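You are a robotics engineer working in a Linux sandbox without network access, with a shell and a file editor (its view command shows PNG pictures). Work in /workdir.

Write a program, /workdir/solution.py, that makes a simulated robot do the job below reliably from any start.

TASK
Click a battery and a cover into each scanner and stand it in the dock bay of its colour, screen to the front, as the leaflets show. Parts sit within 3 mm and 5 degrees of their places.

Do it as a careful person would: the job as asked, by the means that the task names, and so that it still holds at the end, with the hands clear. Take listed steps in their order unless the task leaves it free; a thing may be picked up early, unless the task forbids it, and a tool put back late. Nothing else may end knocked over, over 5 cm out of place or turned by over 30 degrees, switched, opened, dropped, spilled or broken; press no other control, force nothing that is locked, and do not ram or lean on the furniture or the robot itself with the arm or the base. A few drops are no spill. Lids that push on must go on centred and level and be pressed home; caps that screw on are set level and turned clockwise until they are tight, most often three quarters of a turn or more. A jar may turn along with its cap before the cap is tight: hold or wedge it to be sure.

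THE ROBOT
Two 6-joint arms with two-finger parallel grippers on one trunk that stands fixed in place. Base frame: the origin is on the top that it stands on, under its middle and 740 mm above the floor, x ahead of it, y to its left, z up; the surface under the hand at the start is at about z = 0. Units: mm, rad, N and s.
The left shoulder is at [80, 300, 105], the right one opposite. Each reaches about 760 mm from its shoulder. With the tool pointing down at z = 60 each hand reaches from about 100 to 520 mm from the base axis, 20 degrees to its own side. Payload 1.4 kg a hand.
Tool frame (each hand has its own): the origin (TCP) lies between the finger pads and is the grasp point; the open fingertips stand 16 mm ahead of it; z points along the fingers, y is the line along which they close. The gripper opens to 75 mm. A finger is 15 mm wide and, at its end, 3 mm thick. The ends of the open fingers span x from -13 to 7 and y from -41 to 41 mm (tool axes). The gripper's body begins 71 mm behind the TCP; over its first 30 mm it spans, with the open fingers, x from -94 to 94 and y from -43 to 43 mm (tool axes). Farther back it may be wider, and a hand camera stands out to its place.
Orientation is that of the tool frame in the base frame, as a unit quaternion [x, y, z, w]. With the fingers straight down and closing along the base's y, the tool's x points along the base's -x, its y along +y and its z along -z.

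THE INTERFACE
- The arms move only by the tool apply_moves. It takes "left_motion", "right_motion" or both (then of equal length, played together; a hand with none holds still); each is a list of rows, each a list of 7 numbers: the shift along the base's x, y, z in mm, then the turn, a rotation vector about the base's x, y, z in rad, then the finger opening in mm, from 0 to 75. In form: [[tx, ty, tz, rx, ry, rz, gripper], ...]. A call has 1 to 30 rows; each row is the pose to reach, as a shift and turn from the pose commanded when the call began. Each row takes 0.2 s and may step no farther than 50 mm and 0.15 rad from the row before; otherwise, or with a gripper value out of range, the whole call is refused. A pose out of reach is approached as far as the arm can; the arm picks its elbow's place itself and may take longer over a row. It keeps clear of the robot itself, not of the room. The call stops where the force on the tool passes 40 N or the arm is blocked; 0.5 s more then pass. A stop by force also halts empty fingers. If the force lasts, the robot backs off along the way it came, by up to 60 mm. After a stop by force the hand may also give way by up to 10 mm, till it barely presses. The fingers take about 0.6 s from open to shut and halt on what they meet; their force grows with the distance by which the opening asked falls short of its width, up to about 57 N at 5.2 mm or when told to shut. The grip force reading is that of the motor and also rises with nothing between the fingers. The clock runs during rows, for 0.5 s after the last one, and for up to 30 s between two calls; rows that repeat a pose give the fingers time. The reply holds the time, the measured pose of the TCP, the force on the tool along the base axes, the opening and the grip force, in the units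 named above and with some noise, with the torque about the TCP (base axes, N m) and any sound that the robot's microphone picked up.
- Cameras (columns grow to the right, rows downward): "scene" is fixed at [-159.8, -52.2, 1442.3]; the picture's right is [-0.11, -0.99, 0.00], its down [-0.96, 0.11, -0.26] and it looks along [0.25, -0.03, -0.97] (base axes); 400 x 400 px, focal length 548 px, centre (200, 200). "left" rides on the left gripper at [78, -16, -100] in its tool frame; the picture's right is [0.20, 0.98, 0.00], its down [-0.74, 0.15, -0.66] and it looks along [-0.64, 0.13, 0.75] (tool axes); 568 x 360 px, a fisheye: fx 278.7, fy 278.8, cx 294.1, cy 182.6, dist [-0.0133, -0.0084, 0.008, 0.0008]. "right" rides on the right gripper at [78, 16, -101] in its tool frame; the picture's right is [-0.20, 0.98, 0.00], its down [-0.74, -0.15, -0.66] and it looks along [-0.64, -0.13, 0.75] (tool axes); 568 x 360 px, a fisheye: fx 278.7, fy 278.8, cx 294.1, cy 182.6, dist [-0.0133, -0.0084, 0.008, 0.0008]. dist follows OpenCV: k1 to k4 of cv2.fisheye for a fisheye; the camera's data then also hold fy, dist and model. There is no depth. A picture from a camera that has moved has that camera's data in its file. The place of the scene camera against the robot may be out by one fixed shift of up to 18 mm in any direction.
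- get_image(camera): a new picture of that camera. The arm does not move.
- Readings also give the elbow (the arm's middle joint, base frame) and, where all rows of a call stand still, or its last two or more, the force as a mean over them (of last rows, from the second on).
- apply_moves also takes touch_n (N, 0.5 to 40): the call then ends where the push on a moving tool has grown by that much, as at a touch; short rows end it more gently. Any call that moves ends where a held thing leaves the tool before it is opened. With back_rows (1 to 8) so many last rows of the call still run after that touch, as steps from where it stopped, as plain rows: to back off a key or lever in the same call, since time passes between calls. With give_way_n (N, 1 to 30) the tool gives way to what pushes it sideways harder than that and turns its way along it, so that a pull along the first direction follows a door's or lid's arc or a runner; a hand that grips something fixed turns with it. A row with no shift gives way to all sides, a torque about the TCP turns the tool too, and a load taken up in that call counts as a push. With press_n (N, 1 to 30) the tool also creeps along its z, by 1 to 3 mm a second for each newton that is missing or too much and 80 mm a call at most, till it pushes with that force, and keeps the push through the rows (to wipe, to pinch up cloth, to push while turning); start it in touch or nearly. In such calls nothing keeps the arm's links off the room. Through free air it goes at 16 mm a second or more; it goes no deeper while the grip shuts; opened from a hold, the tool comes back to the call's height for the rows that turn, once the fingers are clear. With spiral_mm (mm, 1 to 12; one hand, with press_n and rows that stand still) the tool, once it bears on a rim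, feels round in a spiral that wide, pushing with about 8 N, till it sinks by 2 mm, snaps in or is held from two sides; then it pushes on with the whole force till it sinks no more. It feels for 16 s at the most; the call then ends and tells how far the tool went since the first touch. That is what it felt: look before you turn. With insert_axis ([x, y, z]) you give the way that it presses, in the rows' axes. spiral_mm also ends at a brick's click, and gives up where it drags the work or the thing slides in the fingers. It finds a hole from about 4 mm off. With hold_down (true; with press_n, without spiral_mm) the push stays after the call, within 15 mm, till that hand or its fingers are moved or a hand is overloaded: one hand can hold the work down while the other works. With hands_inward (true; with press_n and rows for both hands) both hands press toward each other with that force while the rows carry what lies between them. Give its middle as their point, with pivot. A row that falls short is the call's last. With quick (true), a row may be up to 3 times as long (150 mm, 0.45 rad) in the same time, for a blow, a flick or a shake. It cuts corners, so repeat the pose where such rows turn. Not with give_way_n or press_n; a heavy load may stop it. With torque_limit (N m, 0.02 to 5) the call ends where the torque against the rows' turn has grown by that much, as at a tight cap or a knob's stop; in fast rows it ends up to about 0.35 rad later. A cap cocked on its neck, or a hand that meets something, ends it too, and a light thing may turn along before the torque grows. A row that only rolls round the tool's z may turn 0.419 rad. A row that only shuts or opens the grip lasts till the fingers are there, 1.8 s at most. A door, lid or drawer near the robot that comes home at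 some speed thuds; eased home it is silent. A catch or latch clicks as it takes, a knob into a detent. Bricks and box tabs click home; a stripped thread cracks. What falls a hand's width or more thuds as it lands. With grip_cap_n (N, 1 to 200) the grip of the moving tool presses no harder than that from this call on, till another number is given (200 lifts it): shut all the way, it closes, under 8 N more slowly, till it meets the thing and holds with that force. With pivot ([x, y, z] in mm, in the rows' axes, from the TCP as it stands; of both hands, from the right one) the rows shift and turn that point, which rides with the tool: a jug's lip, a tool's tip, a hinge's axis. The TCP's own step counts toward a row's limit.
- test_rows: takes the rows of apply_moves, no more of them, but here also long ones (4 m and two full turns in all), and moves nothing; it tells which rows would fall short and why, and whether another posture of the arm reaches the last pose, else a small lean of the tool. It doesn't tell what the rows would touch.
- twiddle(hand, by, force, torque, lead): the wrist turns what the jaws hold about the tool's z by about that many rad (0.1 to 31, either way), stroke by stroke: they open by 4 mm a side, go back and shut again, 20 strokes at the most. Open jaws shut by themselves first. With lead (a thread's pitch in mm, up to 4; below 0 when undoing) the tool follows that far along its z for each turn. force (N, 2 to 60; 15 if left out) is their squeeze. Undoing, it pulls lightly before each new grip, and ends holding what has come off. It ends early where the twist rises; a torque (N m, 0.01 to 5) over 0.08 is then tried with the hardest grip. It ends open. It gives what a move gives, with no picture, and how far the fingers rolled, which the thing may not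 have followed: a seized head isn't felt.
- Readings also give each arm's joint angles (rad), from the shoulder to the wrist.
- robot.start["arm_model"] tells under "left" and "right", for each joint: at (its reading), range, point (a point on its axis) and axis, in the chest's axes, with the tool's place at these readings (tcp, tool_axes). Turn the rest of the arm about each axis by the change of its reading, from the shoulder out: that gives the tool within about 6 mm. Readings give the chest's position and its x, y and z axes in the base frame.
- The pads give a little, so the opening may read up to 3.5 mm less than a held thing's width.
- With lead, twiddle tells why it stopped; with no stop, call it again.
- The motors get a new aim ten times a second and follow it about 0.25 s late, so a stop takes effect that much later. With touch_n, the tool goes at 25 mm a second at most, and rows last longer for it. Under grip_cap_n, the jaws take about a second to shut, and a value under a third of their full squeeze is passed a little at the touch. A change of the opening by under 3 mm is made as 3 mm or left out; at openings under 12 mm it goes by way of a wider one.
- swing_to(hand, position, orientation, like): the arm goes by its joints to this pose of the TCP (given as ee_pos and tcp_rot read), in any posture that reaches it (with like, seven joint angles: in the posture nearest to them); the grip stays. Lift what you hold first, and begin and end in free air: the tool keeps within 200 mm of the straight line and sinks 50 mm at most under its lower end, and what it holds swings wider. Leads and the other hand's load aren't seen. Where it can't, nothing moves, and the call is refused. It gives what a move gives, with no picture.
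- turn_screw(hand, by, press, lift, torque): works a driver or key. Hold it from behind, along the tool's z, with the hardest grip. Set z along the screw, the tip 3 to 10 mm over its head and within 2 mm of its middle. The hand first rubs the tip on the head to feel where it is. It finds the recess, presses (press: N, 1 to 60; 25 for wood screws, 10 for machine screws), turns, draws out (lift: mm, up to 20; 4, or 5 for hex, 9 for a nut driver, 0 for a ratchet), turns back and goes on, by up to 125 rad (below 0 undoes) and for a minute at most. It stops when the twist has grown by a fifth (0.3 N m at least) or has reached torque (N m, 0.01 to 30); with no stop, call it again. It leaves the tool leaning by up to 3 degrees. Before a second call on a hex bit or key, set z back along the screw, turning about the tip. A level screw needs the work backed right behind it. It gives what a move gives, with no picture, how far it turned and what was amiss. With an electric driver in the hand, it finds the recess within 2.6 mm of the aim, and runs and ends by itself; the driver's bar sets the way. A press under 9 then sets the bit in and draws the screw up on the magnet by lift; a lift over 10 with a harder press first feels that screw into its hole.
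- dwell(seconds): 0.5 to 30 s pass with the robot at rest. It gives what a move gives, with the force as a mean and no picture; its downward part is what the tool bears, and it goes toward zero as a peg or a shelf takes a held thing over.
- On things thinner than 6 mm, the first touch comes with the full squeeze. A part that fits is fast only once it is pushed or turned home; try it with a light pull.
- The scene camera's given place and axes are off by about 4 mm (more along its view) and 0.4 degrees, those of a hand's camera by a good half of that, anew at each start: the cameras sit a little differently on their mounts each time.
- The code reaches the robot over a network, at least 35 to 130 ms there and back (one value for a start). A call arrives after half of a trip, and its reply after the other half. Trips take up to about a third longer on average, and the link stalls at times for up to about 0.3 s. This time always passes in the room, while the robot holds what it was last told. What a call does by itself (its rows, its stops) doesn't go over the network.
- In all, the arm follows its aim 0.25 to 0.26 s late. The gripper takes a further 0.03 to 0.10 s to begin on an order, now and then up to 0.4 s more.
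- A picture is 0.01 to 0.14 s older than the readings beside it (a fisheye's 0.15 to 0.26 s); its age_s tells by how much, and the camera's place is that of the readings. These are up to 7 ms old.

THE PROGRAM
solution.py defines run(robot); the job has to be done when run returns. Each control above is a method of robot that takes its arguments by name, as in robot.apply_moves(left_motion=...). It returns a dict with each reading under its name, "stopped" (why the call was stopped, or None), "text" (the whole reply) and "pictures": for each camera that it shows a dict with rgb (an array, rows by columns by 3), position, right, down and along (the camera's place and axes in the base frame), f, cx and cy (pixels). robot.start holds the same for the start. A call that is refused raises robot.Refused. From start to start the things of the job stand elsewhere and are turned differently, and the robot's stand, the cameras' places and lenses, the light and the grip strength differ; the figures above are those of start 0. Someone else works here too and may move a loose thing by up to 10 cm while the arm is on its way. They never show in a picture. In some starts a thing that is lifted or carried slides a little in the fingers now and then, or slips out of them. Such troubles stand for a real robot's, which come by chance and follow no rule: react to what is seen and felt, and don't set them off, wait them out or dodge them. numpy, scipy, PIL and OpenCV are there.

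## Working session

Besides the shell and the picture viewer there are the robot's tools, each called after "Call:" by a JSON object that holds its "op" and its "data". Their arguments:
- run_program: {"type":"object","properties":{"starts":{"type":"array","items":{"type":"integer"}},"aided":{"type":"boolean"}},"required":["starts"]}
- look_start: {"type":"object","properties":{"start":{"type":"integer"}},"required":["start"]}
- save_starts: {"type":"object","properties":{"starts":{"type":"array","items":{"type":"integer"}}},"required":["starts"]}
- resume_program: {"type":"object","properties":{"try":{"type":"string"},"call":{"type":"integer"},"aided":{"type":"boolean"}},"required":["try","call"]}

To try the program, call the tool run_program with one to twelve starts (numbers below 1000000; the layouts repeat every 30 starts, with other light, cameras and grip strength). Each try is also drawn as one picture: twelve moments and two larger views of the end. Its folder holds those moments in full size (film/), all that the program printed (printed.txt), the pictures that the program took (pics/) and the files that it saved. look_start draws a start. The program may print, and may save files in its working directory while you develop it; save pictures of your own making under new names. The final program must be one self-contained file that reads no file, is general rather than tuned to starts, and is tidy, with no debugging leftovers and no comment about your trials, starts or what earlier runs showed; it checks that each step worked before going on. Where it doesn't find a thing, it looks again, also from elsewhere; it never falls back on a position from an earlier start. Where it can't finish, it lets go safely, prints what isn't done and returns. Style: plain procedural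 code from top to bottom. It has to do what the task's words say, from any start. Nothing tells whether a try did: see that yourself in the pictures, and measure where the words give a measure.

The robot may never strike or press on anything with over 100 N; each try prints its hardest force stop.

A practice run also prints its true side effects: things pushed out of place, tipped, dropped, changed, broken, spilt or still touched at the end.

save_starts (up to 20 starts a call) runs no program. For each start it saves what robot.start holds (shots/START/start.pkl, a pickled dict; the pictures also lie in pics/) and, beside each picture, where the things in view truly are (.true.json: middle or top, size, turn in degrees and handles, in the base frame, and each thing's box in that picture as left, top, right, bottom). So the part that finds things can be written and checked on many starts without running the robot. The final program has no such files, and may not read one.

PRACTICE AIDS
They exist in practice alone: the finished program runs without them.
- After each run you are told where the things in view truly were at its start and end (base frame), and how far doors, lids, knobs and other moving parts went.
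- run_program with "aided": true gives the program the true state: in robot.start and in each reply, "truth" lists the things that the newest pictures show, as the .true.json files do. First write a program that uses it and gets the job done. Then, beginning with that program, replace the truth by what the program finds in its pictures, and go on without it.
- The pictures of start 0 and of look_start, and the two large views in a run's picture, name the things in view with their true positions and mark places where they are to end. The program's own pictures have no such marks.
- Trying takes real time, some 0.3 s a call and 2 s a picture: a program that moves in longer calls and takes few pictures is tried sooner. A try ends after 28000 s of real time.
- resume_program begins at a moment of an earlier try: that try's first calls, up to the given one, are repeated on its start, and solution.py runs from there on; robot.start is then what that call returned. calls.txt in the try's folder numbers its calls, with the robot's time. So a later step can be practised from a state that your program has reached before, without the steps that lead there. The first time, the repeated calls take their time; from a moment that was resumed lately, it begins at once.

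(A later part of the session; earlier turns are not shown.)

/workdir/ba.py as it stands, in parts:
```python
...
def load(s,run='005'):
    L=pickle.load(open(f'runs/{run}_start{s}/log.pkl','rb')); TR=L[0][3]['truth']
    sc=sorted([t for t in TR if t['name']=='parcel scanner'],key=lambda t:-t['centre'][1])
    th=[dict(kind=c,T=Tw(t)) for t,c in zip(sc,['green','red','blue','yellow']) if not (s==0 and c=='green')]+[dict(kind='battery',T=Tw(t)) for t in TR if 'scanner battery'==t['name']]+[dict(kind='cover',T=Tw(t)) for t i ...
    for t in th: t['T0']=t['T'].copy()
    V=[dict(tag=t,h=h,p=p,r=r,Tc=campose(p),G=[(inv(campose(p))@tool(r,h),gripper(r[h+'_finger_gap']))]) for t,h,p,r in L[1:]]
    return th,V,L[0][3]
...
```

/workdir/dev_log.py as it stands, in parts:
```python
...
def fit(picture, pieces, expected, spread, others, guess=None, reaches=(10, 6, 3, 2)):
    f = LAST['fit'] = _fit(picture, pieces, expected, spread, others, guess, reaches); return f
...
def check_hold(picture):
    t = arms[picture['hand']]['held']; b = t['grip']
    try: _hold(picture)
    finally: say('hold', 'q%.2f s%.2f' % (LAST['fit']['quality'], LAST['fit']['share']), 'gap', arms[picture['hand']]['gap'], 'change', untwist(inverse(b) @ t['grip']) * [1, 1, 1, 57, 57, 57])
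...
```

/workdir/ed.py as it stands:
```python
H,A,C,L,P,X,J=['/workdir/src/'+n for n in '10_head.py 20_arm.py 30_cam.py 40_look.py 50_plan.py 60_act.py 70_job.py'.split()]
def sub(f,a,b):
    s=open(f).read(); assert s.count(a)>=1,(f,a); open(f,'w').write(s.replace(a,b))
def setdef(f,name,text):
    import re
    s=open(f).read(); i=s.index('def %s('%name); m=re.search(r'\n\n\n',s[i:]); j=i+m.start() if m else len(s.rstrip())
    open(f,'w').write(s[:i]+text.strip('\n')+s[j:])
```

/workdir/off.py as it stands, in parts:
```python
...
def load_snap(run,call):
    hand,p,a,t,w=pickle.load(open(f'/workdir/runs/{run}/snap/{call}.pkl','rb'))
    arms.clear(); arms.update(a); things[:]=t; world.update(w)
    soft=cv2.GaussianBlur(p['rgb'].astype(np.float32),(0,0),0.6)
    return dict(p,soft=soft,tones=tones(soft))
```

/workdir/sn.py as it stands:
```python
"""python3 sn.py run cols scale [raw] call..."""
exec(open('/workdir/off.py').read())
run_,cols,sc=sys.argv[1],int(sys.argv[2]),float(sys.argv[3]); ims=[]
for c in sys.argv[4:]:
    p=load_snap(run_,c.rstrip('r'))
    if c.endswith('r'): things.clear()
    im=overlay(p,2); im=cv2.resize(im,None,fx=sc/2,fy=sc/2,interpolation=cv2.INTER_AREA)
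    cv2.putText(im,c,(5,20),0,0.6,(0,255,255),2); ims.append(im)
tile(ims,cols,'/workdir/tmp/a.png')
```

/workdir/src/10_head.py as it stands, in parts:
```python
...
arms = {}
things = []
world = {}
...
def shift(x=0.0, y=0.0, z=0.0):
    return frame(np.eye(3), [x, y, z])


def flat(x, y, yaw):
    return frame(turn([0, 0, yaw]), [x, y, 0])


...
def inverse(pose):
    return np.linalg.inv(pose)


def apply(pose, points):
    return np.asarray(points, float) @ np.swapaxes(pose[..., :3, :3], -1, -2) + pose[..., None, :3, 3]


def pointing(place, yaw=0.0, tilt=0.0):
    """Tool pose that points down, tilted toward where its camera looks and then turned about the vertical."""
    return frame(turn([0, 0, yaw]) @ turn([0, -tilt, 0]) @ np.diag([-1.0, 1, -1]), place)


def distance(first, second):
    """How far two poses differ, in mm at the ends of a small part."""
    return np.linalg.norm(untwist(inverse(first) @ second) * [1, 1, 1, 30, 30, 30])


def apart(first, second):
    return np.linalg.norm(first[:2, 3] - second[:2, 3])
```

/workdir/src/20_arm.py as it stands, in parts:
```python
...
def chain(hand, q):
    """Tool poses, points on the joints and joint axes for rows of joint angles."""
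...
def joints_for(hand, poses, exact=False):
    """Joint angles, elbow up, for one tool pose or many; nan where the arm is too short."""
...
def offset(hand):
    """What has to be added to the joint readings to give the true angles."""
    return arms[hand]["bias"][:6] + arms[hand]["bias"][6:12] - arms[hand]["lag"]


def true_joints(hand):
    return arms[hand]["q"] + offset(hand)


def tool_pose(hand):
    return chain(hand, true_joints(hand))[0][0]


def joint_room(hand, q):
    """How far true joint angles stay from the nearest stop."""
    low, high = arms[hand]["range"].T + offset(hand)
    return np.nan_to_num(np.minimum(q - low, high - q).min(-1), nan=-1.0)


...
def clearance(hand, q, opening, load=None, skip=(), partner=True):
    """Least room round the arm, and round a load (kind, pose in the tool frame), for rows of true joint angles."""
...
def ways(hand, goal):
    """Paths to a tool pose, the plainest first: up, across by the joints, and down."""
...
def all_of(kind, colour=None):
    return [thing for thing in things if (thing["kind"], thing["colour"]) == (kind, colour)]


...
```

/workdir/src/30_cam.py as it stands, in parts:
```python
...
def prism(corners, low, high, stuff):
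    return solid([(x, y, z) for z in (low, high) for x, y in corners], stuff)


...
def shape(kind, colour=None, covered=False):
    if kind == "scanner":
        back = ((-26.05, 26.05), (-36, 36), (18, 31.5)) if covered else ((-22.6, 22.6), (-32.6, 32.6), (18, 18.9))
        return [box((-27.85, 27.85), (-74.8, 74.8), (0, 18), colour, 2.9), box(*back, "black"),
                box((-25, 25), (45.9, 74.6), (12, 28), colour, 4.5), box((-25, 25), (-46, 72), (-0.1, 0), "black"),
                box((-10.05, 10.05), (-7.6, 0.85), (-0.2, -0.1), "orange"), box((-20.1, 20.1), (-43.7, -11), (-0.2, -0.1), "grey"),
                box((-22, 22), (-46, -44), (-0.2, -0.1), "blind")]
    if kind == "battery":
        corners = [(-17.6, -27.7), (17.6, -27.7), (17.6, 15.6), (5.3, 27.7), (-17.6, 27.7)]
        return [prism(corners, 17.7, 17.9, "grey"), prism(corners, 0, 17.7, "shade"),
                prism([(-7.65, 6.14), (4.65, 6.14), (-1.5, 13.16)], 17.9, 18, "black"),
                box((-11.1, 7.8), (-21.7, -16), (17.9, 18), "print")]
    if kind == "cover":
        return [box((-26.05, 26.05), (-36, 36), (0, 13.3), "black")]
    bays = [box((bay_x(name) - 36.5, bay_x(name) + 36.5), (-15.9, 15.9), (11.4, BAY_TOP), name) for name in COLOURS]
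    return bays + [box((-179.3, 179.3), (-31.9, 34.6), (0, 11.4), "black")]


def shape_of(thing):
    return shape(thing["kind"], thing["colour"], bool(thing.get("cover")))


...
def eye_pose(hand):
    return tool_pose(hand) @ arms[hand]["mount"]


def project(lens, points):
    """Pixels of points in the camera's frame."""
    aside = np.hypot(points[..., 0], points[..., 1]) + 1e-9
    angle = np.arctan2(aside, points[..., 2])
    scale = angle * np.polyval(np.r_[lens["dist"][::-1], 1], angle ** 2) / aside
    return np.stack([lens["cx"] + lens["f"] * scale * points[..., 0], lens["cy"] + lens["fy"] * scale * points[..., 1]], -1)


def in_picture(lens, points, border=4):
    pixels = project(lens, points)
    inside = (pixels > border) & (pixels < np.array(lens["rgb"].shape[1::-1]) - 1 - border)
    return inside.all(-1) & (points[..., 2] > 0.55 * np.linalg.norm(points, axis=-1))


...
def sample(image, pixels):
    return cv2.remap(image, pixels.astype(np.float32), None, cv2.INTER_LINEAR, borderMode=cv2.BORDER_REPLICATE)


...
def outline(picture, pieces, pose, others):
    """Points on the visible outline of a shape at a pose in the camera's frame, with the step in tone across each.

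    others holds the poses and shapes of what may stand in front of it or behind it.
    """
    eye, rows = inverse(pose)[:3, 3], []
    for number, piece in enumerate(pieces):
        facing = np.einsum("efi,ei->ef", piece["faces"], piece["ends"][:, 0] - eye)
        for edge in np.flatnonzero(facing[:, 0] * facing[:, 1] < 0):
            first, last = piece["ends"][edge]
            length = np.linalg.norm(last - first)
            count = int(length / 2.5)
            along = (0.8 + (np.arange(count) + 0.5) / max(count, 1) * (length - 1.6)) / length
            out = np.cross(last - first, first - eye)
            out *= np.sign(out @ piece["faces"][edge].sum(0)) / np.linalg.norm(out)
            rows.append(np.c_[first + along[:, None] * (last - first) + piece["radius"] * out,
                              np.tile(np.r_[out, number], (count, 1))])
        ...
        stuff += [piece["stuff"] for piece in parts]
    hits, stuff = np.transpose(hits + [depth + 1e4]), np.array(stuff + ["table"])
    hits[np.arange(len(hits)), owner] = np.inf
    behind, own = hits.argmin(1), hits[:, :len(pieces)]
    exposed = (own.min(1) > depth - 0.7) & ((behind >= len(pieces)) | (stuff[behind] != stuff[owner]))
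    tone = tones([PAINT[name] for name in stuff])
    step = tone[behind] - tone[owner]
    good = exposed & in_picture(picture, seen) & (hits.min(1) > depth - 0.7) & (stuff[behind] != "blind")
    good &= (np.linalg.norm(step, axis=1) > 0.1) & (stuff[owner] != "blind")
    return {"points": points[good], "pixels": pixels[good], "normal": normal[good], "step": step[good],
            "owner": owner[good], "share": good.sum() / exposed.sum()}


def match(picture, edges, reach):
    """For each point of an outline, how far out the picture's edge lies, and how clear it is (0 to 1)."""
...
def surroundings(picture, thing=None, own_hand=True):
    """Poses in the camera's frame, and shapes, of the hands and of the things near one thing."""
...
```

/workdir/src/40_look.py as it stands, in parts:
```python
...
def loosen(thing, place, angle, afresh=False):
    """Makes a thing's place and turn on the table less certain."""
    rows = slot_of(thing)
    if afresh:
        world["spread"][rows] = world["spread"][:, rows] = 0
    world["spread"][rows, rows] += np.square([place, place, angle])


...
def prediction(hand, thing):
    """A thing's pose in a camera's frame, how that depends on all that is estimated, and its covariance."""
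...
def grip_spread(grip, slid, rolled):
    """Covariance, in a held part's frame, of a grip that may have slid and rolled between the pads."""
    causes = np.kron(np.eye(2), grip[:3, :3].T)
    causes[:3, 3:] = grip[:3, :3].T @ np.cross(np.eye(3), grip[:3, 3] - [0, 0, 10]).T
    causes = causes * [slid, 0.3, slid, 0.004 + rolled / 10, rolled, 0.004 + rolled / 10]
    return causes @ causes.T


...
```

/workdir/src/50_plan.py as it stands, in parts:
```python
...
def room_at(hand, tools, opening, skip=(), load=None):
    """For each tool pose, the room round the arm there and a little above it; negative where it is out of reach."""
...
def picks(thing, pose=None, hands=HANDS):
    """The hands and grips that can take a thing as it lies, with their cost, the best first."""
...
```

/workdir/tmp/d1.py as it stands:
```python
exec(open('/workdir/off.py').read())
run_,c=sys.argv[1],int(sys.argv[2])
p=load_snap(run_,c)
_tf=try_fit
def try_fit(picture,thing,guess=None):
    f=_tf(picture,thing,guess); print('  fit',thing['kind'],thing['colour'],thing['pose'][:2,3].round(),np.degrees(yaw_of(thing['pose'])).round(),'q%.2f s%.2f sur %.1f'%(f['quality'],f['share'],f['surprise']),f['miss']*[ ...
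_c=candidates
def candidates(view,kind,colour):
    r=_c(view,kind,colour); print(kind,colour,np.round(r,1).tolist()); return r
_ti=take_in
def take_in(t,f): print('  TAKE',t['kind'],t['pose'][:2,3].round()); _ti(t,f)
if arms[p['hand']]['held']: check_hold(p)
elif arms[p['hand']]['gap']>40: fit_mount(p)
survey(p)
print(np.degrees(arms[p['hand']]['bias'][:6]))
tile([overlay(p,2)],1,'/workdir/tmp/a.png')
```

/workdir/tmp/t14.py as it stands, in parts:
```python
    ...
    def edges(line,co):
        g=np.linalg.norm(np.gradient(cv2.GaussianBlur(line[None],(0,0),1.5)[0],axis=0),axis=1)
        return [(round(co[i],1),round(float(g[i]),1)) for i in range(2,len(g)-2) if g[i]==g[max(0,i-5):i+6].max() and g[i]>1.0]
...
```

```bash
cd /workdir && python3 sn.py 015_start32 3 0.8 735 738 750 757 && cp tmp/a.png tmp/b.png && python3 sn.py 015_start38 3 0.8 474 475 481 482 484 438 && python3 -c "
import cv2,numpy as np
cv2.imwrite('tmp/a.png',np.vstack([cv2.imread('tmp/b.png'),cv2.imread('tmp/a.png')]))"; sed -n '735,770p' runs/015_start32/calls.txt | cut -c1-260
```

```text
735 792.9 s get_image
736 793.7 s apply_moves
737 794.8 s apply_moves
738 794.9 s get_image
739 796.2 s apply_moves
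740 797.1 s apply_moves
741 798.1 s apply_moves
742 799.0 s apply_moves
743 800.8 s apply_moves
744 801.2 s test_rows
745 802.4 s apply_moves
746 803.9 s apply_moves
747 804.0 s get_image
748 804.6 s get_image
749 806.0 s apply_moves
750 806.1 s get_image
751 806.9 s apply_moves
752 807.6 s apply_moves
753 808.4 s apply_moves
754 809.1 s apply_moves
755 809.9 s apply_moves
756 810.6 s apply_moves
757 810.7 s get_image
758 811.4 s apply_moves
759 812.2 s apply_moves
760 812.9 s apply_moves
761 813.7 s apply_moves
762 814.4 s apply_moves
763 815.1 s apply_moves
764 816.9 s apply_moves
765 818.6 s apply_moves
766 819.6 s apply_moves
767 823.7 s apply_moves
768 824.7 s apply_moves
769 825.1 s test_rows
770 825.2 s test_rows
```

View /workdir/tmp/a.png

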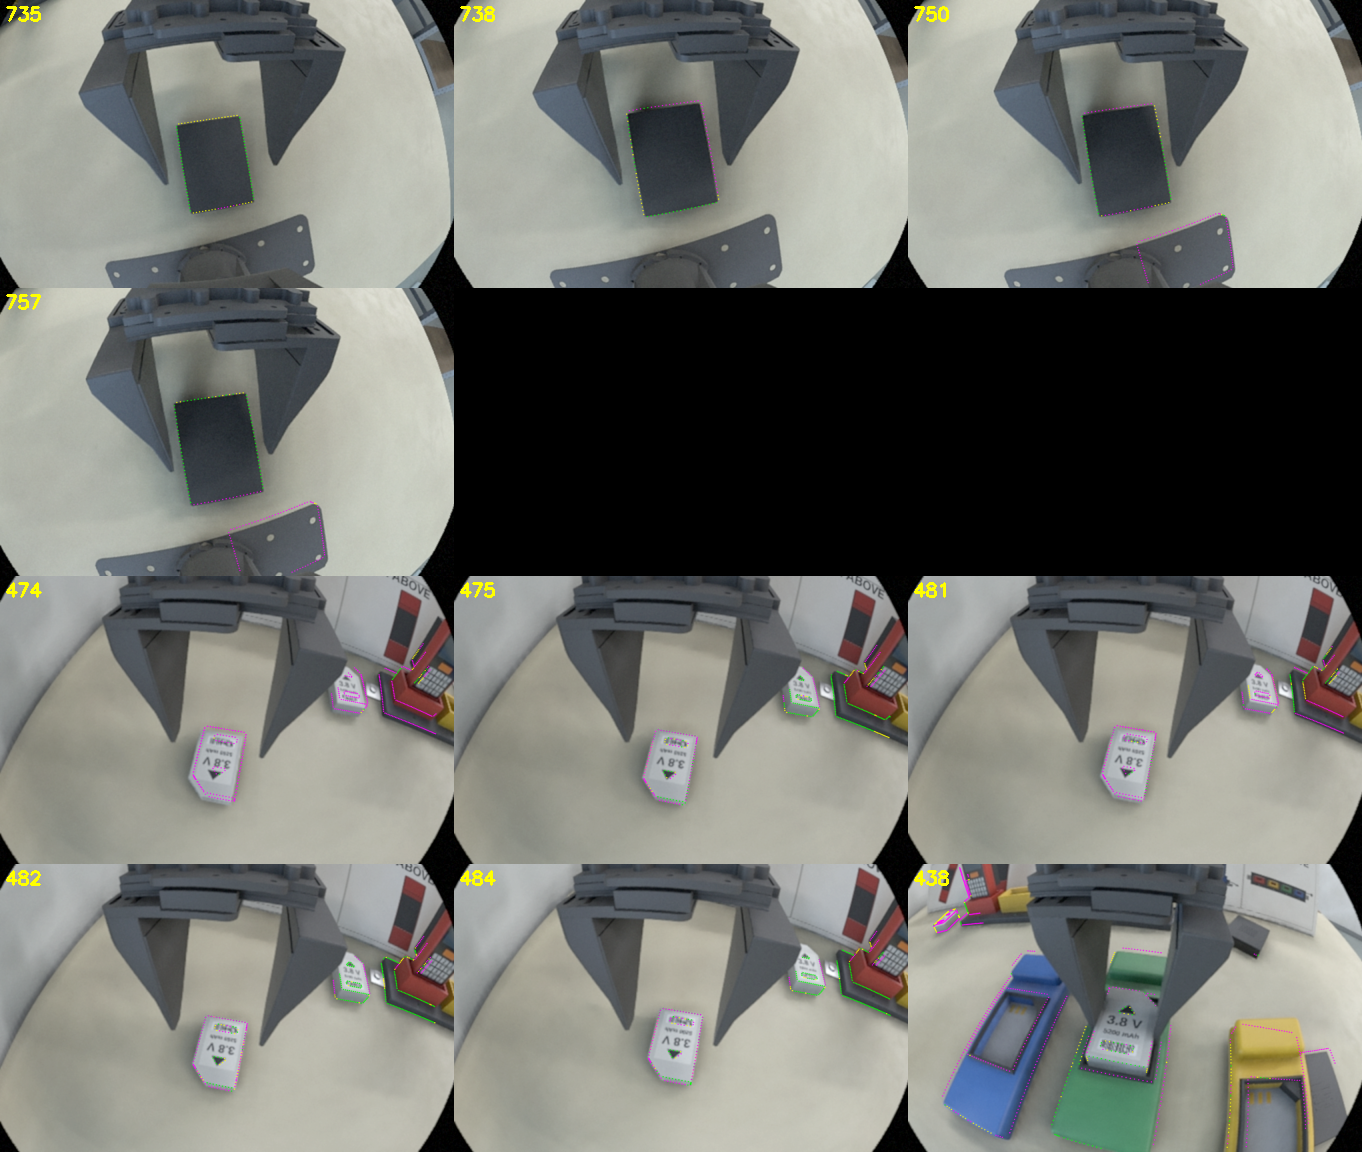

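```bash
cd /workdir && cat > tmp/d2.py <<'E'
exec(open('/workdir/off.py').read())
run_,c,kind=sys.argv[1],int(sys.argv[2]),sys.argv[3]
p=load_snap(run_,c); h=p['hand']
t=min([t for t in things if t['kind']==kind and not t['hand']],key=lambda t:apart(t['pose'],tool_pose(h)))
if arms[h]['held']: check_hold(p)
loosen(t,.6,.006)
f=try_fit(p,t); print('q%.2f s%.2f sur %.1f'%(f['quality'],f['share'],f['surprise']),f['miss']*[1,1,1,57,57,57], np.sqrt(np.diag(f['spread']))*[1,1,1,57,57,57])
print('joints',arms[h]['q'],'room',joint_room(h,true_joints(h)),'play',arms[h]['play']*1000)
o=outline(p,shape_of(t),f['pose'],surroundings(p,t)); off,q=match(p,o,2)
S=6; im=cv2.resize(p['rgb'],None,fx=S,fy=S,interpolation=cv2.INTER_CUBIC)
for uv,d,k in zip(o['pixels'],off,q): cv2.circle(im,tuple(((uv+.5)*S*4-2).astype(int)),6,(0,255,0) if abs(d)<1 and k>.5 else (255,0,0) if k>.5 else (0,0,255),-1,cv2.LINE_AA,2)
m=(o['pixels'].mean(0)*S).astype(int); im=im[max(0,m[1]-330):m[1]+330,max(0,m[0]-330):m[0]+330]
cv2.imwrite(sys.argv[4],cv2.resize(im[::-1,::-1,::-1],(660,660)))
E
python3 tmp/d2.py 015_start32 738 cover tmp/1.png; python3 tmp/d2.py 015_start38 475 battery tmp/2.png;  python3 tmp/d2.py 015_start32 750 cover tmp/3.png; python3 tmp/d2.py 015_start32 757 cover tmp/3.png; python3 -c "
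import cv2,numpy as np
cv2.imwrite('tmp/a.png',np.hstack([cv2.imread('tmp/1.png'),cv2.imread('tmp/2.png')]))
import pickle;s=pickle.load(open('shots/0/start.pkl','rb'));print(s['arm_model']['right']['range'])"
```

```text
q0.52 s1.00 sur 0.2 [-0.39  0.08 -0.06  0.    0.03  0.12] [0.95 1.44 0.7  0.33 0.24 0.46]
joints [-0.19  0.21  2.31  1.18  1.63 -0.01] room 0.35256903587199107 play [ 10.83  28.22  16.93 -39.78  13.35   9.71]
q0.53 s1.00 sur 0.0 [ 0.03 -0.02  0.09  0.01 -0.02 -0.05] [0.64 0.68 0.54 0.16 0.18 0.41]
joints [-0.55  0.45  1.54  1.28  1.64 -0.43] room 0.25816538842346426 play [ -6.35  13.79  22.32 -10.48  12.52  -9.56]
q1.00 s1.00 sur 2.7 [-0.02  0.98 -0.77  0.03 -0.03  0.05] [0.98 1.43 0.68 0.32 0.25 0.46]
joints [-0.19  0.19  2.3   1.2   1.63 -0.01] room 0.3309138707534063 play [ -1.22  45.87  21.81 -62.74  15.76 -12.47]
q1.00 s1.00 sur 2.0 [ 0.1   0.69  0.63  0.17 -0.01  0.02] [0.71 0.94 0.47 0.27 0.24 0.42]
joints [-0.19  0.19  2.3   1.2   1.63 -0.01] room 0.33248010415455864 play [  -0.92  253.14  142.3  -412.61    4.23  -62.86]
[[-2.58309, 3.01942], [-1.53589, 2.05949], [0.0, 0.0], [0.03491, 3.05433], [-1.53589, 1.53589], [0.03491, 3.10669], [-2.05949, 2.05949]]
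```

View /workdir/tmp/a.png

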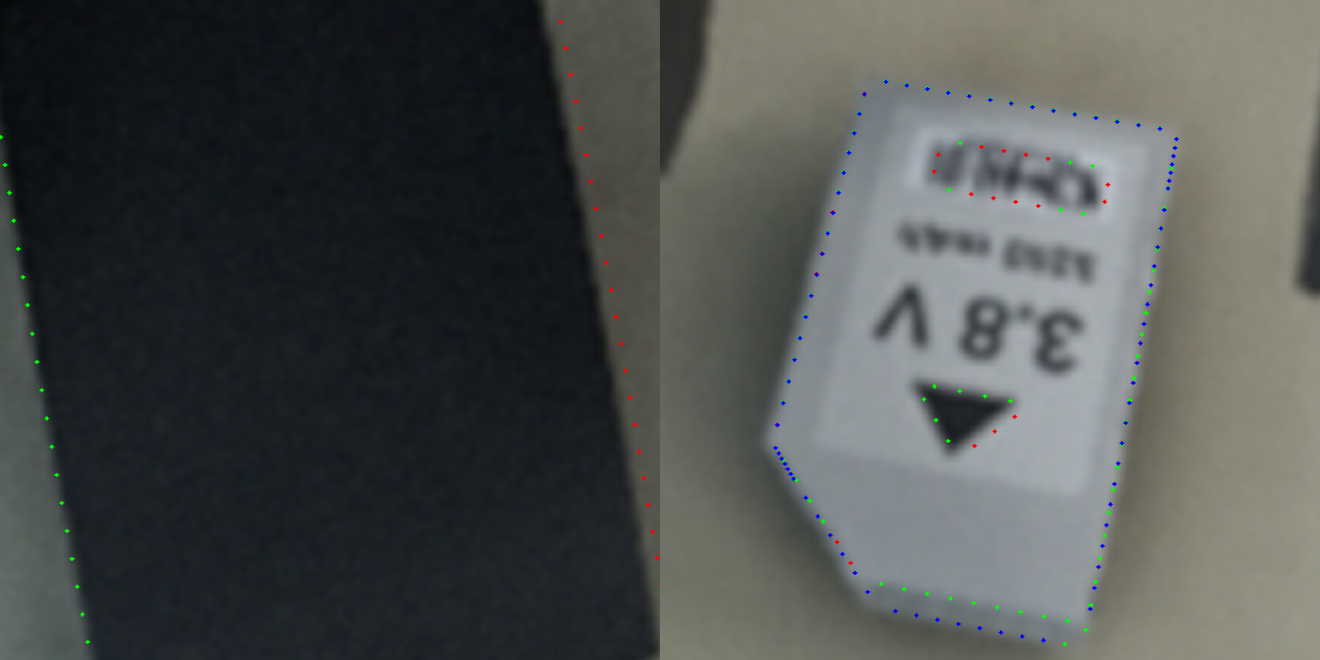

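```bash
cd /workdir && ls runs | tr '\n' ' '; for r in runs/01[2-5]*; do echo $r $(ls $r/snap 2>/dev/null | wc -l); done; cat > tmp/reg.py <<'E'
"""regression of fit quality: true fits and decoys"""
exec(open('/workdir/off.py').read())
import os,re
if len(sys.argv)>2: exec(open(sys.argv[2]).read())
R={}
rng=np.random.default_rng(0)
for run_ in sys.argv[1].split(','):
    calls=sorted(int(f[:-4]) for f in os.listdir(f'/workdir/runs/{run_}/snap'))
    for c in calls[::3]:
        p=load_snap(run_,c); h=p['hand']
        held=arms[h]['held']
        if held:
            to_eye=inverse(arms[h]['mount'])
            f=fit(p,shape_of(held),to_eye@held['grip'],grip_spread(held['grip'],.8,.015),surroundings(p,held),None,(14,8,4,2))
            R.setdefault('held '+held['kind'],[]).append((f['quality'],run_,c))
        for t in list(things):
            if t['hand'] or t.get('docked'): continue
            e,_,sp=prediction(h,t)
            if np.linalg.norm(e[:3,3])>(330 if t['kind']!='dock' else 400) or not in_picture(p,e[None,:3,3])[0]: continue
            f=try_fit(p,t)
            if f['share']<(.5 if t['kind']!='dock' else .1): continue
            R.setdefault(t['kind'],[]).append((f['quality'],run_,c))
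            if t['kind'] in('battery','scanner') and rng.random()<(1 if t['kind']=='battery' else .3):
                keep=t['pose']; t['pose']=keep@flat(0,0,np.pi); S=world['spread'].copy(); loosen(t,40,.5,True)
                g=try_fit(p,t); R.setdefault('flip margin '+t['kind'],[]).append((f['quality']-g['quality'],run_,c))
                t['pose']=keep@flat(*rng.normal(0,40,2),rng.uniform(0,6)); g=try_fit(p,t)
                if g['share']>.5 and distance(g['pose'],f['pose'])>10: R.setdefault('decoy '+t['kind'],[]).append((g['quality'],run_,c))
                t['pose']=keep; world['spread']=S
for k,v in sorted(R.items()):
    q=np.array([x[0] for x in v]); v=sorted(v,reverse='decoy' in k)
    print('%-20s n=%3d'%(k,len(q)),np.percentile(q,[0,3,10,25,50,75,97,100]),[(round(float(a),2),b[-2:],c) for a,b,c in v[:4]])
E
time python3 tmp/reg.py 015_start32,015_start35,015_start38,015_start40,013_start7
```

```text
002_start1 004_start0 005_start0 005_start14 005_start3 006_start5 007_start5 008_start1 008_start10 008_start2 008_start4 008_start5 008_start7 009_start7 010_start2 010_start7 011_start7 012_start7 013_start7 014_start32 014_start35 014_start38 014_start40 015_start32 015_start35 015_start38 015_start40 runs/012_start7 51
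runs/013_start7 114
runs/014_start32 20
runs/014_start35 14
runs/014_start38 16
runs/014_start40 18
runs/015_start32 224
runs/015_start35 214
runs/015_start38 152
runs/015_start40 238
battery              n=136 [0.6  0.68 0.72 0.75 0.79 0.84 0.87 0.91] [(0.6, '38', 474), (0.61, '38', 482), (0.62, '40', 188), (0.68, '40', 479)]
cover                n= 77 [0.47 0.55 0.78 0.99 1.   1.   1.   1.  ] [(0.47, '38', 534), (0.51, '32', 460), (0.52, '32', 738), (0.64, '32', 437)]
decoy battery        n=109 [0.   0.   0.   0.02 0.04 0.1  0.26 0.44] [(0.44, 't7', 433), (0.3, '40', 531), (0.27, '40', 339), (0.27, '40', 281)]
decoy scanner        n= 67 [0.   0.01 0.02 0.04 0.07 0.15 0.62 0.66] [(0.66, '32', 324), (0.63, '35', 260), (0.62, '32', 206), (0.44, '32', 517)]
dock                 n=137 [0.38 0.8  0.86 0.91 0.96 0.99 1.   1.  ] [(0.38, '40', 640), (0.67, '38', 291), (0.79, '40', 599), (0.8, 't7', 503)]
flip margin battery  n=136 [0.32 0.36 0.41 0.47 0.5  0.54 0.58 0.61] [(0.32, '40', 188), (0.33, '38', 482), (0.34, '35', 25), (0.35, 't7', 457)]
flip margin scanner  n= 88 [-0.05  0.03  0.07  0.1   0.15  0.21  0.34  0.4 ] [(-0.05, '38', 173), (-0.0, '35', 25), (0.03, '38', 509), (0.04, '32', 12)]
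held battery         n= 58 [0.7  0.77 0.8  0.84 0.86 0.87 0.91 0.93] [(0.7, '40', 487), (0.75, '40', 281), (0.78, 't7', 372), (0.79, '38', 407)]
held cover           n= 47 [0.71 0.76 0.84 0.91 0.96 0.98 1.   1.  ] [(0.71, 't7', 457), (0.74, 't7', 451), (0.79, '35', 109), (0.84, '38', 163)]
held scanner         n= 61 [0.8  0.82 0.83 0.83 0.89 0.97 1.   1.  ] [(0.8, '32', 590), (0.82, '32', 370), (0.82, '32', 574), (0.82, '32', 382)]
scanner              n=309 [0.14 0.31 0.75 0.83 0.91 0.98 1.   1.  ] [(0.14, '38', 418), (0.17, '38', 272), (0.2, '38', 436), (0.22, '38', 282)]
real	1m12.463s
user	1m11.884s
sys	0m0.320s
```

```bash
cd /workdir && cat > tmp/m1.py <<'E'
def match(picture, edges, reach):
    """For each point of an outline, how far out the picture's edge lies, and how clear it is (0 to 1)."""
    offsets = np.arange(-reach - 3, reach + 3.01, 0.5)
    normal = edges["normal"][:, None]
    across = edges["pixels"][:, None] + offsets[:, None] * normal
    tone, colour = [np.mean([sample(picture[layer], across + aside * normal[..., ::-1] * [1, -1])
                             for aside in (-1.2, 0, 1.2)], 0) for layer in ("tones", "soft")]
    size = np.linalg.norm(edges["step"], axis=1)[:, None]
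    way = edges["step"] / size
    hue = np.einsum("nsc,nc->ns", tone[:, 12:, 1:] - tone[:, :-12, 1:], way[:, 1:])
    light = tone[:, 8:-4, 0] - tone[:, 4:-8, 0]
    light = np.where(np.abs(edges["step"][:, :1]) > 0.15, light * way[:, :1], np.minimum(np.abs(light), hue))
    rise, offsets = light + 0.5 * hue, offsets[6:-6]
    best = (np.minimum(rise, 0.5 * size + 0.1 * rise) * np.exp(-0.5 * (offsets / reach) ** 2)).argmax(1)
    index = np.arange(len(best))
    near = colour[index[:, None], best[:, None] + np.arange(13)]
    profile = np.einsum("nsc,nc->ns", near, near[:, 9:11].mean(1) - near[:, 2:4].mean(1))
    slope = np.maximum(profile[:, 3:-1] - profile[:, 1:-3], 0)
    slope = np.maximum(slope - 0.4 * slope.max(1)[:, None], 0) + 1e-9
    clear = np.clip(rise[index, best] / (0.04 + 0.12 * size[:, 0]) - 0.5, 0, 1)
    return offsets[best] + slope @ np.arange(-2, 2.1, 0.5) / slope.sum(1), clear
E
time python3 tmp/reg.py 015_start32,015_start35,015_start38,015_start40,013_start7 tmp/m1.py; sed -i 's/^run_,c,kind=/if len(sys.argv)>5: exec(open(sys.argv[5]).read())\nrun_,c,kind=/' tmp/d2.py;  python3 tmp/d2.py 015_start38 475 battery tmp/1.png tmp/m1.py; python3 tmp/d2.py 015_start40 188 battery tmp/2.png tmp/m1.py;python3 -c "
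import cv2,numpy as np
cv2.imwrite('tmp/a.png',np.hstack([cv2.imread('tmp/1.png'),cv2.imread('tmp/2.png')]))"
```

```text
battery              n=136 [0.56 0.66 0.71 0.75 0.8  0.83 0.87 0.91] [(0.56, '38', 482), (0.58, '38', 474), (0.62, '40', 463), (0.66, '40', 363)]
cover                n= 77 [0.46 0.55 0.78 0.99 1.   1.   1.   1.  ] [(0.46, '38', 534), (0.5, '32', 460), (0.52, '32', 738), (0.64, '32', 437)]
decoy battery        n=112 [0.   0.   0.   0.02 0.04 0.1  0.29 0.45] [(0.45, 't7', 433), (0.3, '40', 99), (0.3, '40', 531), (0.3, '40', 281)]
decoy scanner        n= 67 [0.   0.01 0.03 0.04 0.07 0.16 0.44 0.64] [(0.64, '35', 260), (0.62, 't7', 470), (0.44, '32', 517), (0.36, '40', 301)]
dock                 n=137 [0.39 0.81 0.86 0.92 0.96 0.99 1.   1.  ] [(0.39, '40', 640), (0.7, '38', 291), (0.78, '40', 599), (0.8, '35', 128)]
flip margin battery  n=136 [0.28 0.34 0.4  0.44 0.5  0.54 0.58 0.6 ] [(0.28, '38', 482), (0.31, '40', 188), (0.32, '40', 538), (0.34, '38', 474)]
flip margin scanner  n= 88 [-0.14  0.01  0.06  0.09  0.14  0.19  0.33  0.4 ] [(-0.14, '38', 436), (-0.05, '38', 173), (-0.0, '35', 25), (0.02, '38', 509)]
held battery         n= 58 [0.73 0.78 0.81 0.83 0.86 0.87 0.91 0.93] [(0.73, '40', 487), (0.77, '40', 281), (0.79, '38', 436), (0.8, '38', 424)]
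held cover           n= 47 [0.68 0.73 0.8  0.85 0.93 0.97 1.   1.  ] [(0.68, 't7', 457), (0.73, 't7', 451), (0.74, '35', 109), (0.76, '35', 628)]
held scanner         n= 61 [0.81 0.82 0.83 0.83 0.9  0.96 1.   1.  ] [(0.81, '32', 590), (0.82, '32', 601), (0.82, '32', 574), (0.83, '38', 201)]
scanner              n=309 [0.19 0.33 0.7  0.8  0.87 0.96 1.   1.  ] [(0.19, '38', 272), (0.21, '38', 418), (0.22, '38', 282), (0.24, '38', 430)]
q0.53 s1.00 sur 0.0 [-0.07 -0.02  0.03  0.01 -0.   -0.03] [0.64 0.68 0.54 0.16 0.18 0.41]
joints [-0.55  0.45  1.54  1.28  1.64 -0.43] room 0.25816538842346426 play [ -6.35  13.79  22.32 -10.48  12.52  -9.56]
q0.66 s0.59 sur 0.3 [ 0.29  0.06 -0.01  0.02 -0.07 -0.2 ] [1.47 1.36 0.92 0.27 0.3  0.48]
joints [0.95 0.57 1.5  1.11 1.59 0.7 ] room 0.42979964123617576 play [  2.26  12.99  16.77 -15.21 -10.95 -14.73]
real	1m1.929s
user	1m1.689s
sys	0m0.400s
```

View /workdir/tmp/a.png

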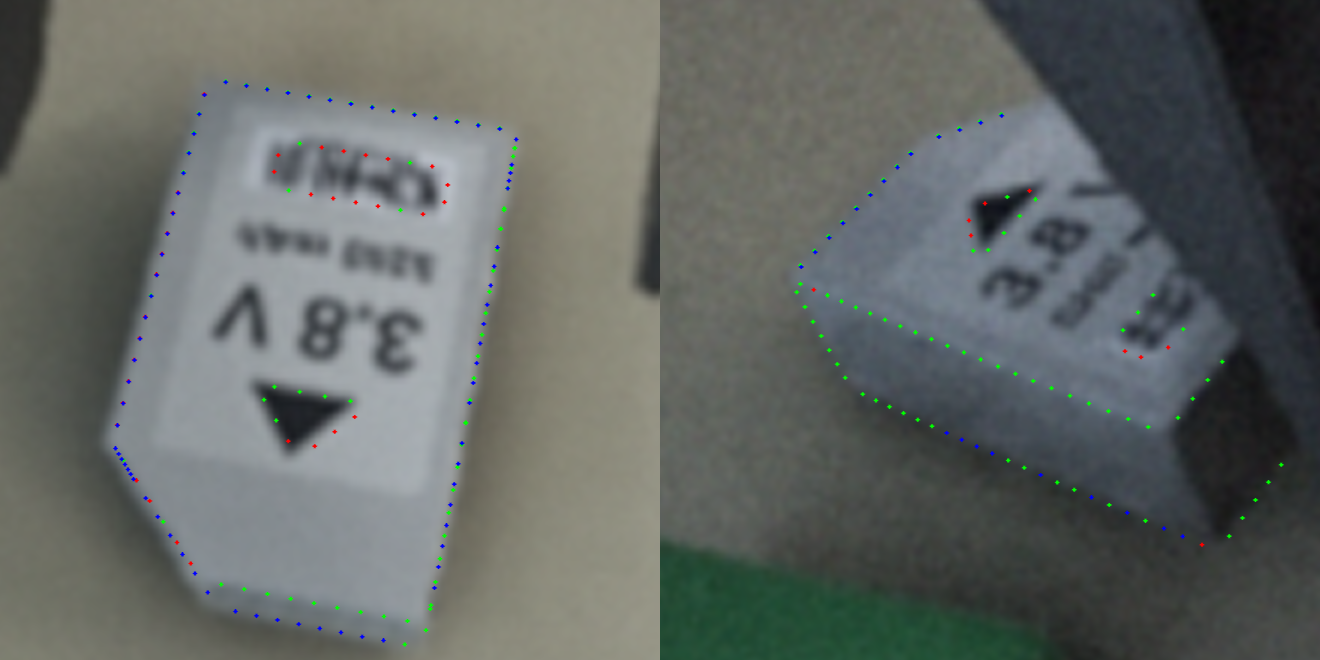

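```bash
cd /workdir && python3 - <<'E'
exec(open('ed.py').read())
sub(C,'prism(corners, 0, 17.7, "shade")','prism(corners, 0, 16.8, "shade")')
E
python3 tmp/reg.py 015_start32,015_start35,015_start38,015_start40,013_start7 | grep batt;  python3 tmp/reg.py 015_start32,015_start35,015_start38,015_start40,013_start7 tmp/m1.py | grep batt; python3 tmp/d2.py 015_start38 475 battery tmp/1.png ; python3 tmp/d2.py 015_start35 25 battery tmp/2.png ;python3 -c "
import cv2,numpy as np
cv2.imwrite('tmp/a.png',np.hstack([cv2.imread('tmp/1.png'),cv2.imread('tmp/2.png')]))"
```

```text
battery              n=134 [0.59 0.68 0.72 0.76 0.8  0.86 0.93 0.97] [(0.59, '38', 474), (0.6, '38', 482), (0.64, '40', 188), (0.64, 't7', 210)]
decoy battery        n=110 [0.   0.   0.   0.02 0.05 0.11 0.29 0.46] [(0.46, 't7', 433), (0.3, '40', 329), (0.29, '40', 339), (0.29, '40', 281)]
flip margin battery  n=134 [0.32 0.34 0.39 0.45 0.49 0.53 0.59 0.63] [(0.32, '40', 188), (0.32, '35', 25), (0.33, 't7', 457), (0.34, '40', 345)]
held battery         n= 58 [0.64 0.75 0.87 0.92 0.95 0.96 0.99 1.  ] [(0.64, '40', 487), (0.74, 't7', 372), (0.76, '40', 281), (0.77, '35', 32)]
battery              n=134 [0.56 0.66 0.73 0.76 0.82 0.86 0.94 0.97] [(0.56, '38', 482), (0.59, '38', 474), (0.66, '35', 214), (0.66, '40', 363)]
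decoy battery        n=109 [0.   0.   0.   0.01 0.06 0.15 0.29 0.47] [(0.47, 't7', 433), (0.33, '40', 281), (0.32, '40', 339), (0.29, '40', 329)]
flip margin battery  n=134 [0.24 0.32 0.38 0.43 0.49 0.53 0.59 0.62] [(0.24, '38', 482), (0.3, '40', 345), (0.31, '35', 25), (0.32, '40', 188)]
held battery         n= 58 [0.67 0.79 0.88 0.91 0.95 0.96 0.99 1.  ] [(0.67, '40', 487), (0.78, 't7', 372), (0.79, '40', 281), (0.8, '35', 32)]
q0.53 s1.00 sur 0.0 [ 0.04 -0.01  0.09  0.01 -0.02 -0.05] [0.64 0.68 0.54 0.16 0.18 0.41]
joints [-0.55  0.45  1.54  1.28  1.64 -0.43] room 0.25816538842346426 play [ -6.35  13.79  22.32 -10.48  12.52  -9.56]
q0.76 s1.00 sur 0.1 [ 0.02  0.03  0.04 -0.03  0.01  0.12] [0.64 0.68 0.47 0.17 0.17 0.47]
joints [ 0.31  0.19  1.86  1.13  1.56 -1.7 ] room 0.36074761240247777 play [ -7.07  15.33  10.21 -11.35 -14.56  -4.54]
```

View /workdir/tmp/a.png

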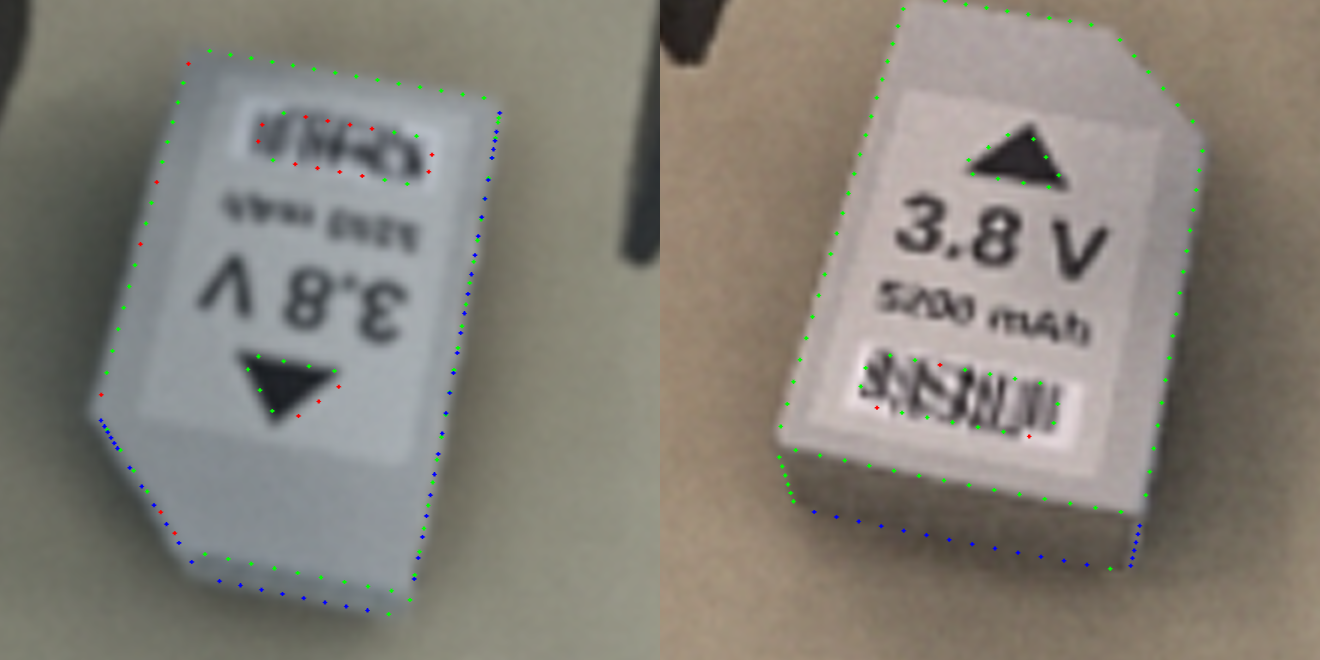

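```bash
cd /workdir && python3 - <<'E'
exec(open('ed.py').read())
sub(C,'''        for edge in np.flatnonzero(facing[:, 0] * facing[:, 1] < 0):''','''        for edge in np.flatnonzero((facing[:, 0] * facing[:, 1] < 0) & (piece["stuff"] not in ("blind", "shade"))):''')
sub(C,'''    good &= (np.linalg.norm(step, axis=1) > 0.1) & (stuff[owner] != "blind")''','''    good &= np.linalg.norm(step, axis=1) > 0.1''')
sub(C,'prism(corners, 0, 16.8, "shade")','prism(corners, 0, 17.7, "shade")')
E
python3 tmp/reg.py 015_start32,015_start35,015_start38,015_start40,013_start7 | grep batt; python3 tmp/d2.py 015_start38 475 battery tmp/1.png
cat > tmp/plate.py <<'E'
exec(open('/workdir/off.py').read())
p=load_snap('015_start32',750); eye=eye_pose(p['hand'])
x,y=np.meshgrid(np.arange(200,-40,-.5),np.arange(-150,-450,-.5),indexing='ij')
im=sample(p['rgb'],project(p,apply(inverse(eye),np.stack([x,y,0*x+3],-1)))).copy()
for X in range(0,200,20): cv2.putText(im,str(X),(0,(200-X)*2),0,.4,(255,0,0)); cv2.line(im,(30,(200-X)*2),(600,(200-X)*2),(255,0,0))
for Y in range(-440,-150,40): cv2.putText(im,str(Y),((-150-Y)*2,12),0,.4,(255,0,0)); cv2.line(im,((-150-Y)*2,15),((-150-Y)*2,480),(255,0,0))
cv2.imwrite('/workdir/tmp/a.png',im[:,:,::-1]); print(arms['right']['point'])
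E
python3 tmp/plate.py
```

```text
battery              n=129 [0.63 0.78 0.83 0.9  0.96 0.99 1.   1.  ] [(0.63, '40', 188), (0.68, '40', 363), (0.77, '40', 463), (0.77, '38', 474)]
decoy battery        n=103 [0.   0.   0.   0.03 0.08 0.17 0.28 0.37] [(0.37, '40', 170), (0.34, '40', 463), (0.31, '40', 363), (0.28, '40', 329)]
flip margin battery  n=129 [0.33 0.48 0.52 0.6  0.64 0.67 0.72 0.73] [(0.33, '40', 188), (0.41, '35', 25), (0.47, '38', 482), (0.48, '32', 674)]
held battery         n= 58 [0.72 0.82 0.85 0.9  0.93 0.95 0.97 0.98] [(0.72, 't7', 372), (0.8, '38', 500), (0.83, '38', 407), (0.84, '35', 424)]
q0.74 s1.00 sur 0.2 [ 0.29 -0.02  0.1   0.01 -0.02 -0.04] [0.64 0.68 0.54 0.16 0.18 0.41]
joints [-0.55  0.45  1.54  1.28  1.64 -0.43] room 0.25816538842346426 play [ -6.35  13.79  22.32 -10.48  12.52  -9.56]
[[  60.  -300.1   64.1]
 [  80.  -299.9  105. ]
 [ 195.7 -298.9  342.3]
 [ 447.2 -296.6  361. ]
 [ 485.2 -296.3  286.2]
 [ 445.  -296.2  251.7]]
```

View /workdir/tmp/a.png

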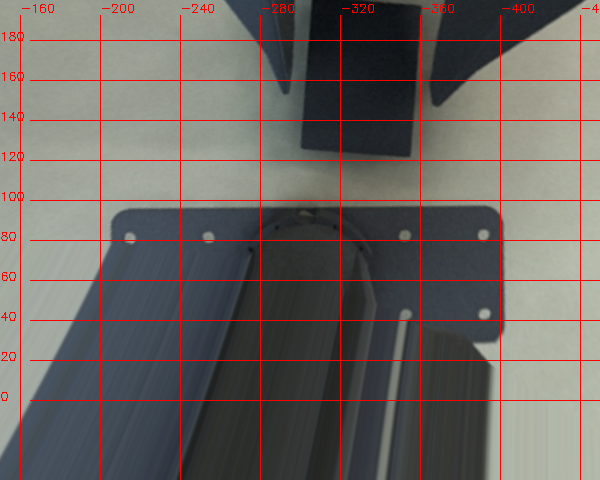

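```bash
cd /workdir
cat > tmp/d3.py <<'E'
exec(open('/workdir/off.py').read())
p=load_snap('015_start38',440)
arms['left']['held']=None; things[:]=[t for t in things if not t['hand']]
arms['left']['q']=joints_for('left',pointing([255,315,165],0,.1))-offset('left')
t=min(all_of('cover'),key=lambda t:t['pose'][0,3])
for cost,h,w in picks(t)[:8]:
    tool=t['pose']@inverse(w['grip']); print(h,round(cost,1),tool[:3,3],tool[:3,2],room_at(h,tool,w['opening'],[t]),joints_for(h,tool))
cost,h,w=picks(t)[0]
goal=shift(z=40)@t['pose']@inverse(w['grip'])
print('gap',arms[h]['gap'],arms[h]['opening'],true_joints(h),tool_pose(h)[:3,3])
for path in ways(h,goal):
    room=clearance(h,path,75); places=chain(h,path)[0][:,:3,3]
    print(len(path),room.round().astype(int).tolist()[::2],places[room.argmin()].round(), room[-1])
E
python3 tmp/d3.py
```

```text
right 0.2 [106.85  23.53  20.  ] [ 0.  0. -1.] [9.62] [1.31 0.3  1.9  0.94 1.57 1.35]
left 1.2 [109.37  23.44  21.13] [-0.21  0.01 -0.98] [11.24] [1.18 0.23 2.04 0.96 1.38 1.14]
right 1.2 [109.37  23.44  21.13] [-0.21  0.01 -0.98] [14.81] [1.21 0.37 1.86 0.98 1.37 1.24]
right 1.7 [106.85  23.53  20.  ] [ 0.  0. -1.] [9.62] [1.31 0.3  1.9  0.94 1.57 1.35]
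right 2.0 [114.59  23.25  21.01] [-0.41  0.02 -0.91] [22.36] [ 1.34  0.31  1.87  1.05  1.16 -1.78]
left 2.3 [114.59  23.25  21.01] [-0.41  0.02 -0.91] [22.34] [ 1.33  0.16  2.06  1.05  1.17 -1.88]
left 2.7 [109.37  23.44  21.13] [-0.21  0.01 -0.98] [11.24] [1.18 0.23 2.04 0.96 1.38 1.14]
right 2.7 [109.37  23.44  21.13] [-0.21  0.01 -0.98] [14.91] [1.21 0.37 1.86 0.98 1.37 1.24]
gap 75.0 75.0 [-0.08 -0.24  1.85  1.43  1.56 -0.08] [ 251.21 -314.08  167.09]
47 [61, 63, 68, 73, 80, 88, 96, 99, 99, 98, 94, 88, 83, 79, 75, 70, 68, 60, 43, 28, 16, 10, 10, 10] [107.  24.  60.] 9.594247529522633
38 [61, 60, 59, 62, 69, 79, 91, 90, 84, 79, 74, 64, 43, 24, 9, 0, 4, 10, 10] [120.  -8.  93.] 9.594247529522633
49 [61, 63, 68, 73, 80, 87, 96, 99, 99, 99, 99, 99, 97, 94, 91, 88, 76, 59, 43, 27, 16, 10, 10, 10, 10] [107.  24.  60.] 9.594247529522633
39 [61, 60, 59, 63, 71, 82, 93, 95, 95, 92, 78, 57, 36, 17, 4, 1, 10, 10, 10, 10] [121.  -9. 116.] 9.594247529522633
51 [61, 63, 68, 73, 80, 87, 95, 99, 99, 99, 99, 99, 99, 99, 99, 93, 76, 59, 42, 27, 15, 10, 10, 10, 10, 10] [107.  24. 140.] 9.594247529522633
41 [61, 60, 60, 64, 72, 84, 95, 98, 99, 99, 78, 57, 36, 17, 4, 1, 10, 10, 10, 10, 10] [121.  -9. 143.] 9.594247529522633
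52 [61, 68, 81, 96, 99, 99, 99, 99, 99, 99, 99, 99, 99, 99, 99, 99, 99, 90, 70, 50, 32, 16, 10, 10, 10, 10] [107.  24. 140.] 9.594247529522633
69 [61, 68, 82, 95, 99, 99, 99, 99, 99, 99, 93, 94, 96, 98, 99, 99, 99, 99, 99, 99, 99, 99, 99, 99, 99, 96, 76, 56, 38, 22, 10, 10, 10, 10, 10] [107.  24. 140.] 9.594247529522633
60 [61, 65, 73, 82, 92, 99, 99, 99, 99, 99, 99, 99, 99, 99, 99, 99, 92, 77, 64, 53, 45, 42, 40, 34, 26, 15, 10, 10, 10, 10] [107.  24. 140.] 9.594247529522633
54 [61, 64, 67, 72, 77, 84, 91, 99, 99, 99, 99, 99, 99, 99, 99, 99, 85, 67, 50, 34, 21, 12, 10, 10, 10, 10, 10] [107.  24.  60.] 9.594247529522633
44 [61, 64, 62, 65, 71, 82, 94, 99, 99, 99, 89, 67, 46, 26, 10, 1, 4, 10, 10, 10, 10, 10] [121.  -9. 169.] 9.594247529522633
55 [61, 64, 75, 88, 99, 99, 99, 99, 99, 99, 99, 99, 99, 99, 99, 99, 99, 99, 79, 59, 40, 23, 10, 10, 10, 10, 10, 10] [107.  24.  60.] 9.594247529522633
69 [61, 64, 78, 93, 99, 99, 99, 99, 99, 94, 95, 98, 99, 99, 99, 99, 99, 99, 99, 99, 99, 99, 99, 99, 95, 75, 56, 38, 22, 10, 10, 10, 10, 10, 10] [107.  24.  60.] 9.594247529522633
66 [61, 64, 70, 78, 87, 97, 99, 99, 99, 99, 99, 99, 99, 99, 99, 99, 99, 84, 70, 57, 48, 43, 41, 38, 33, 27, 21, 13, 10, 10, 10, 10, 10] [107.  24.  60.] 9.594247529522633
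```

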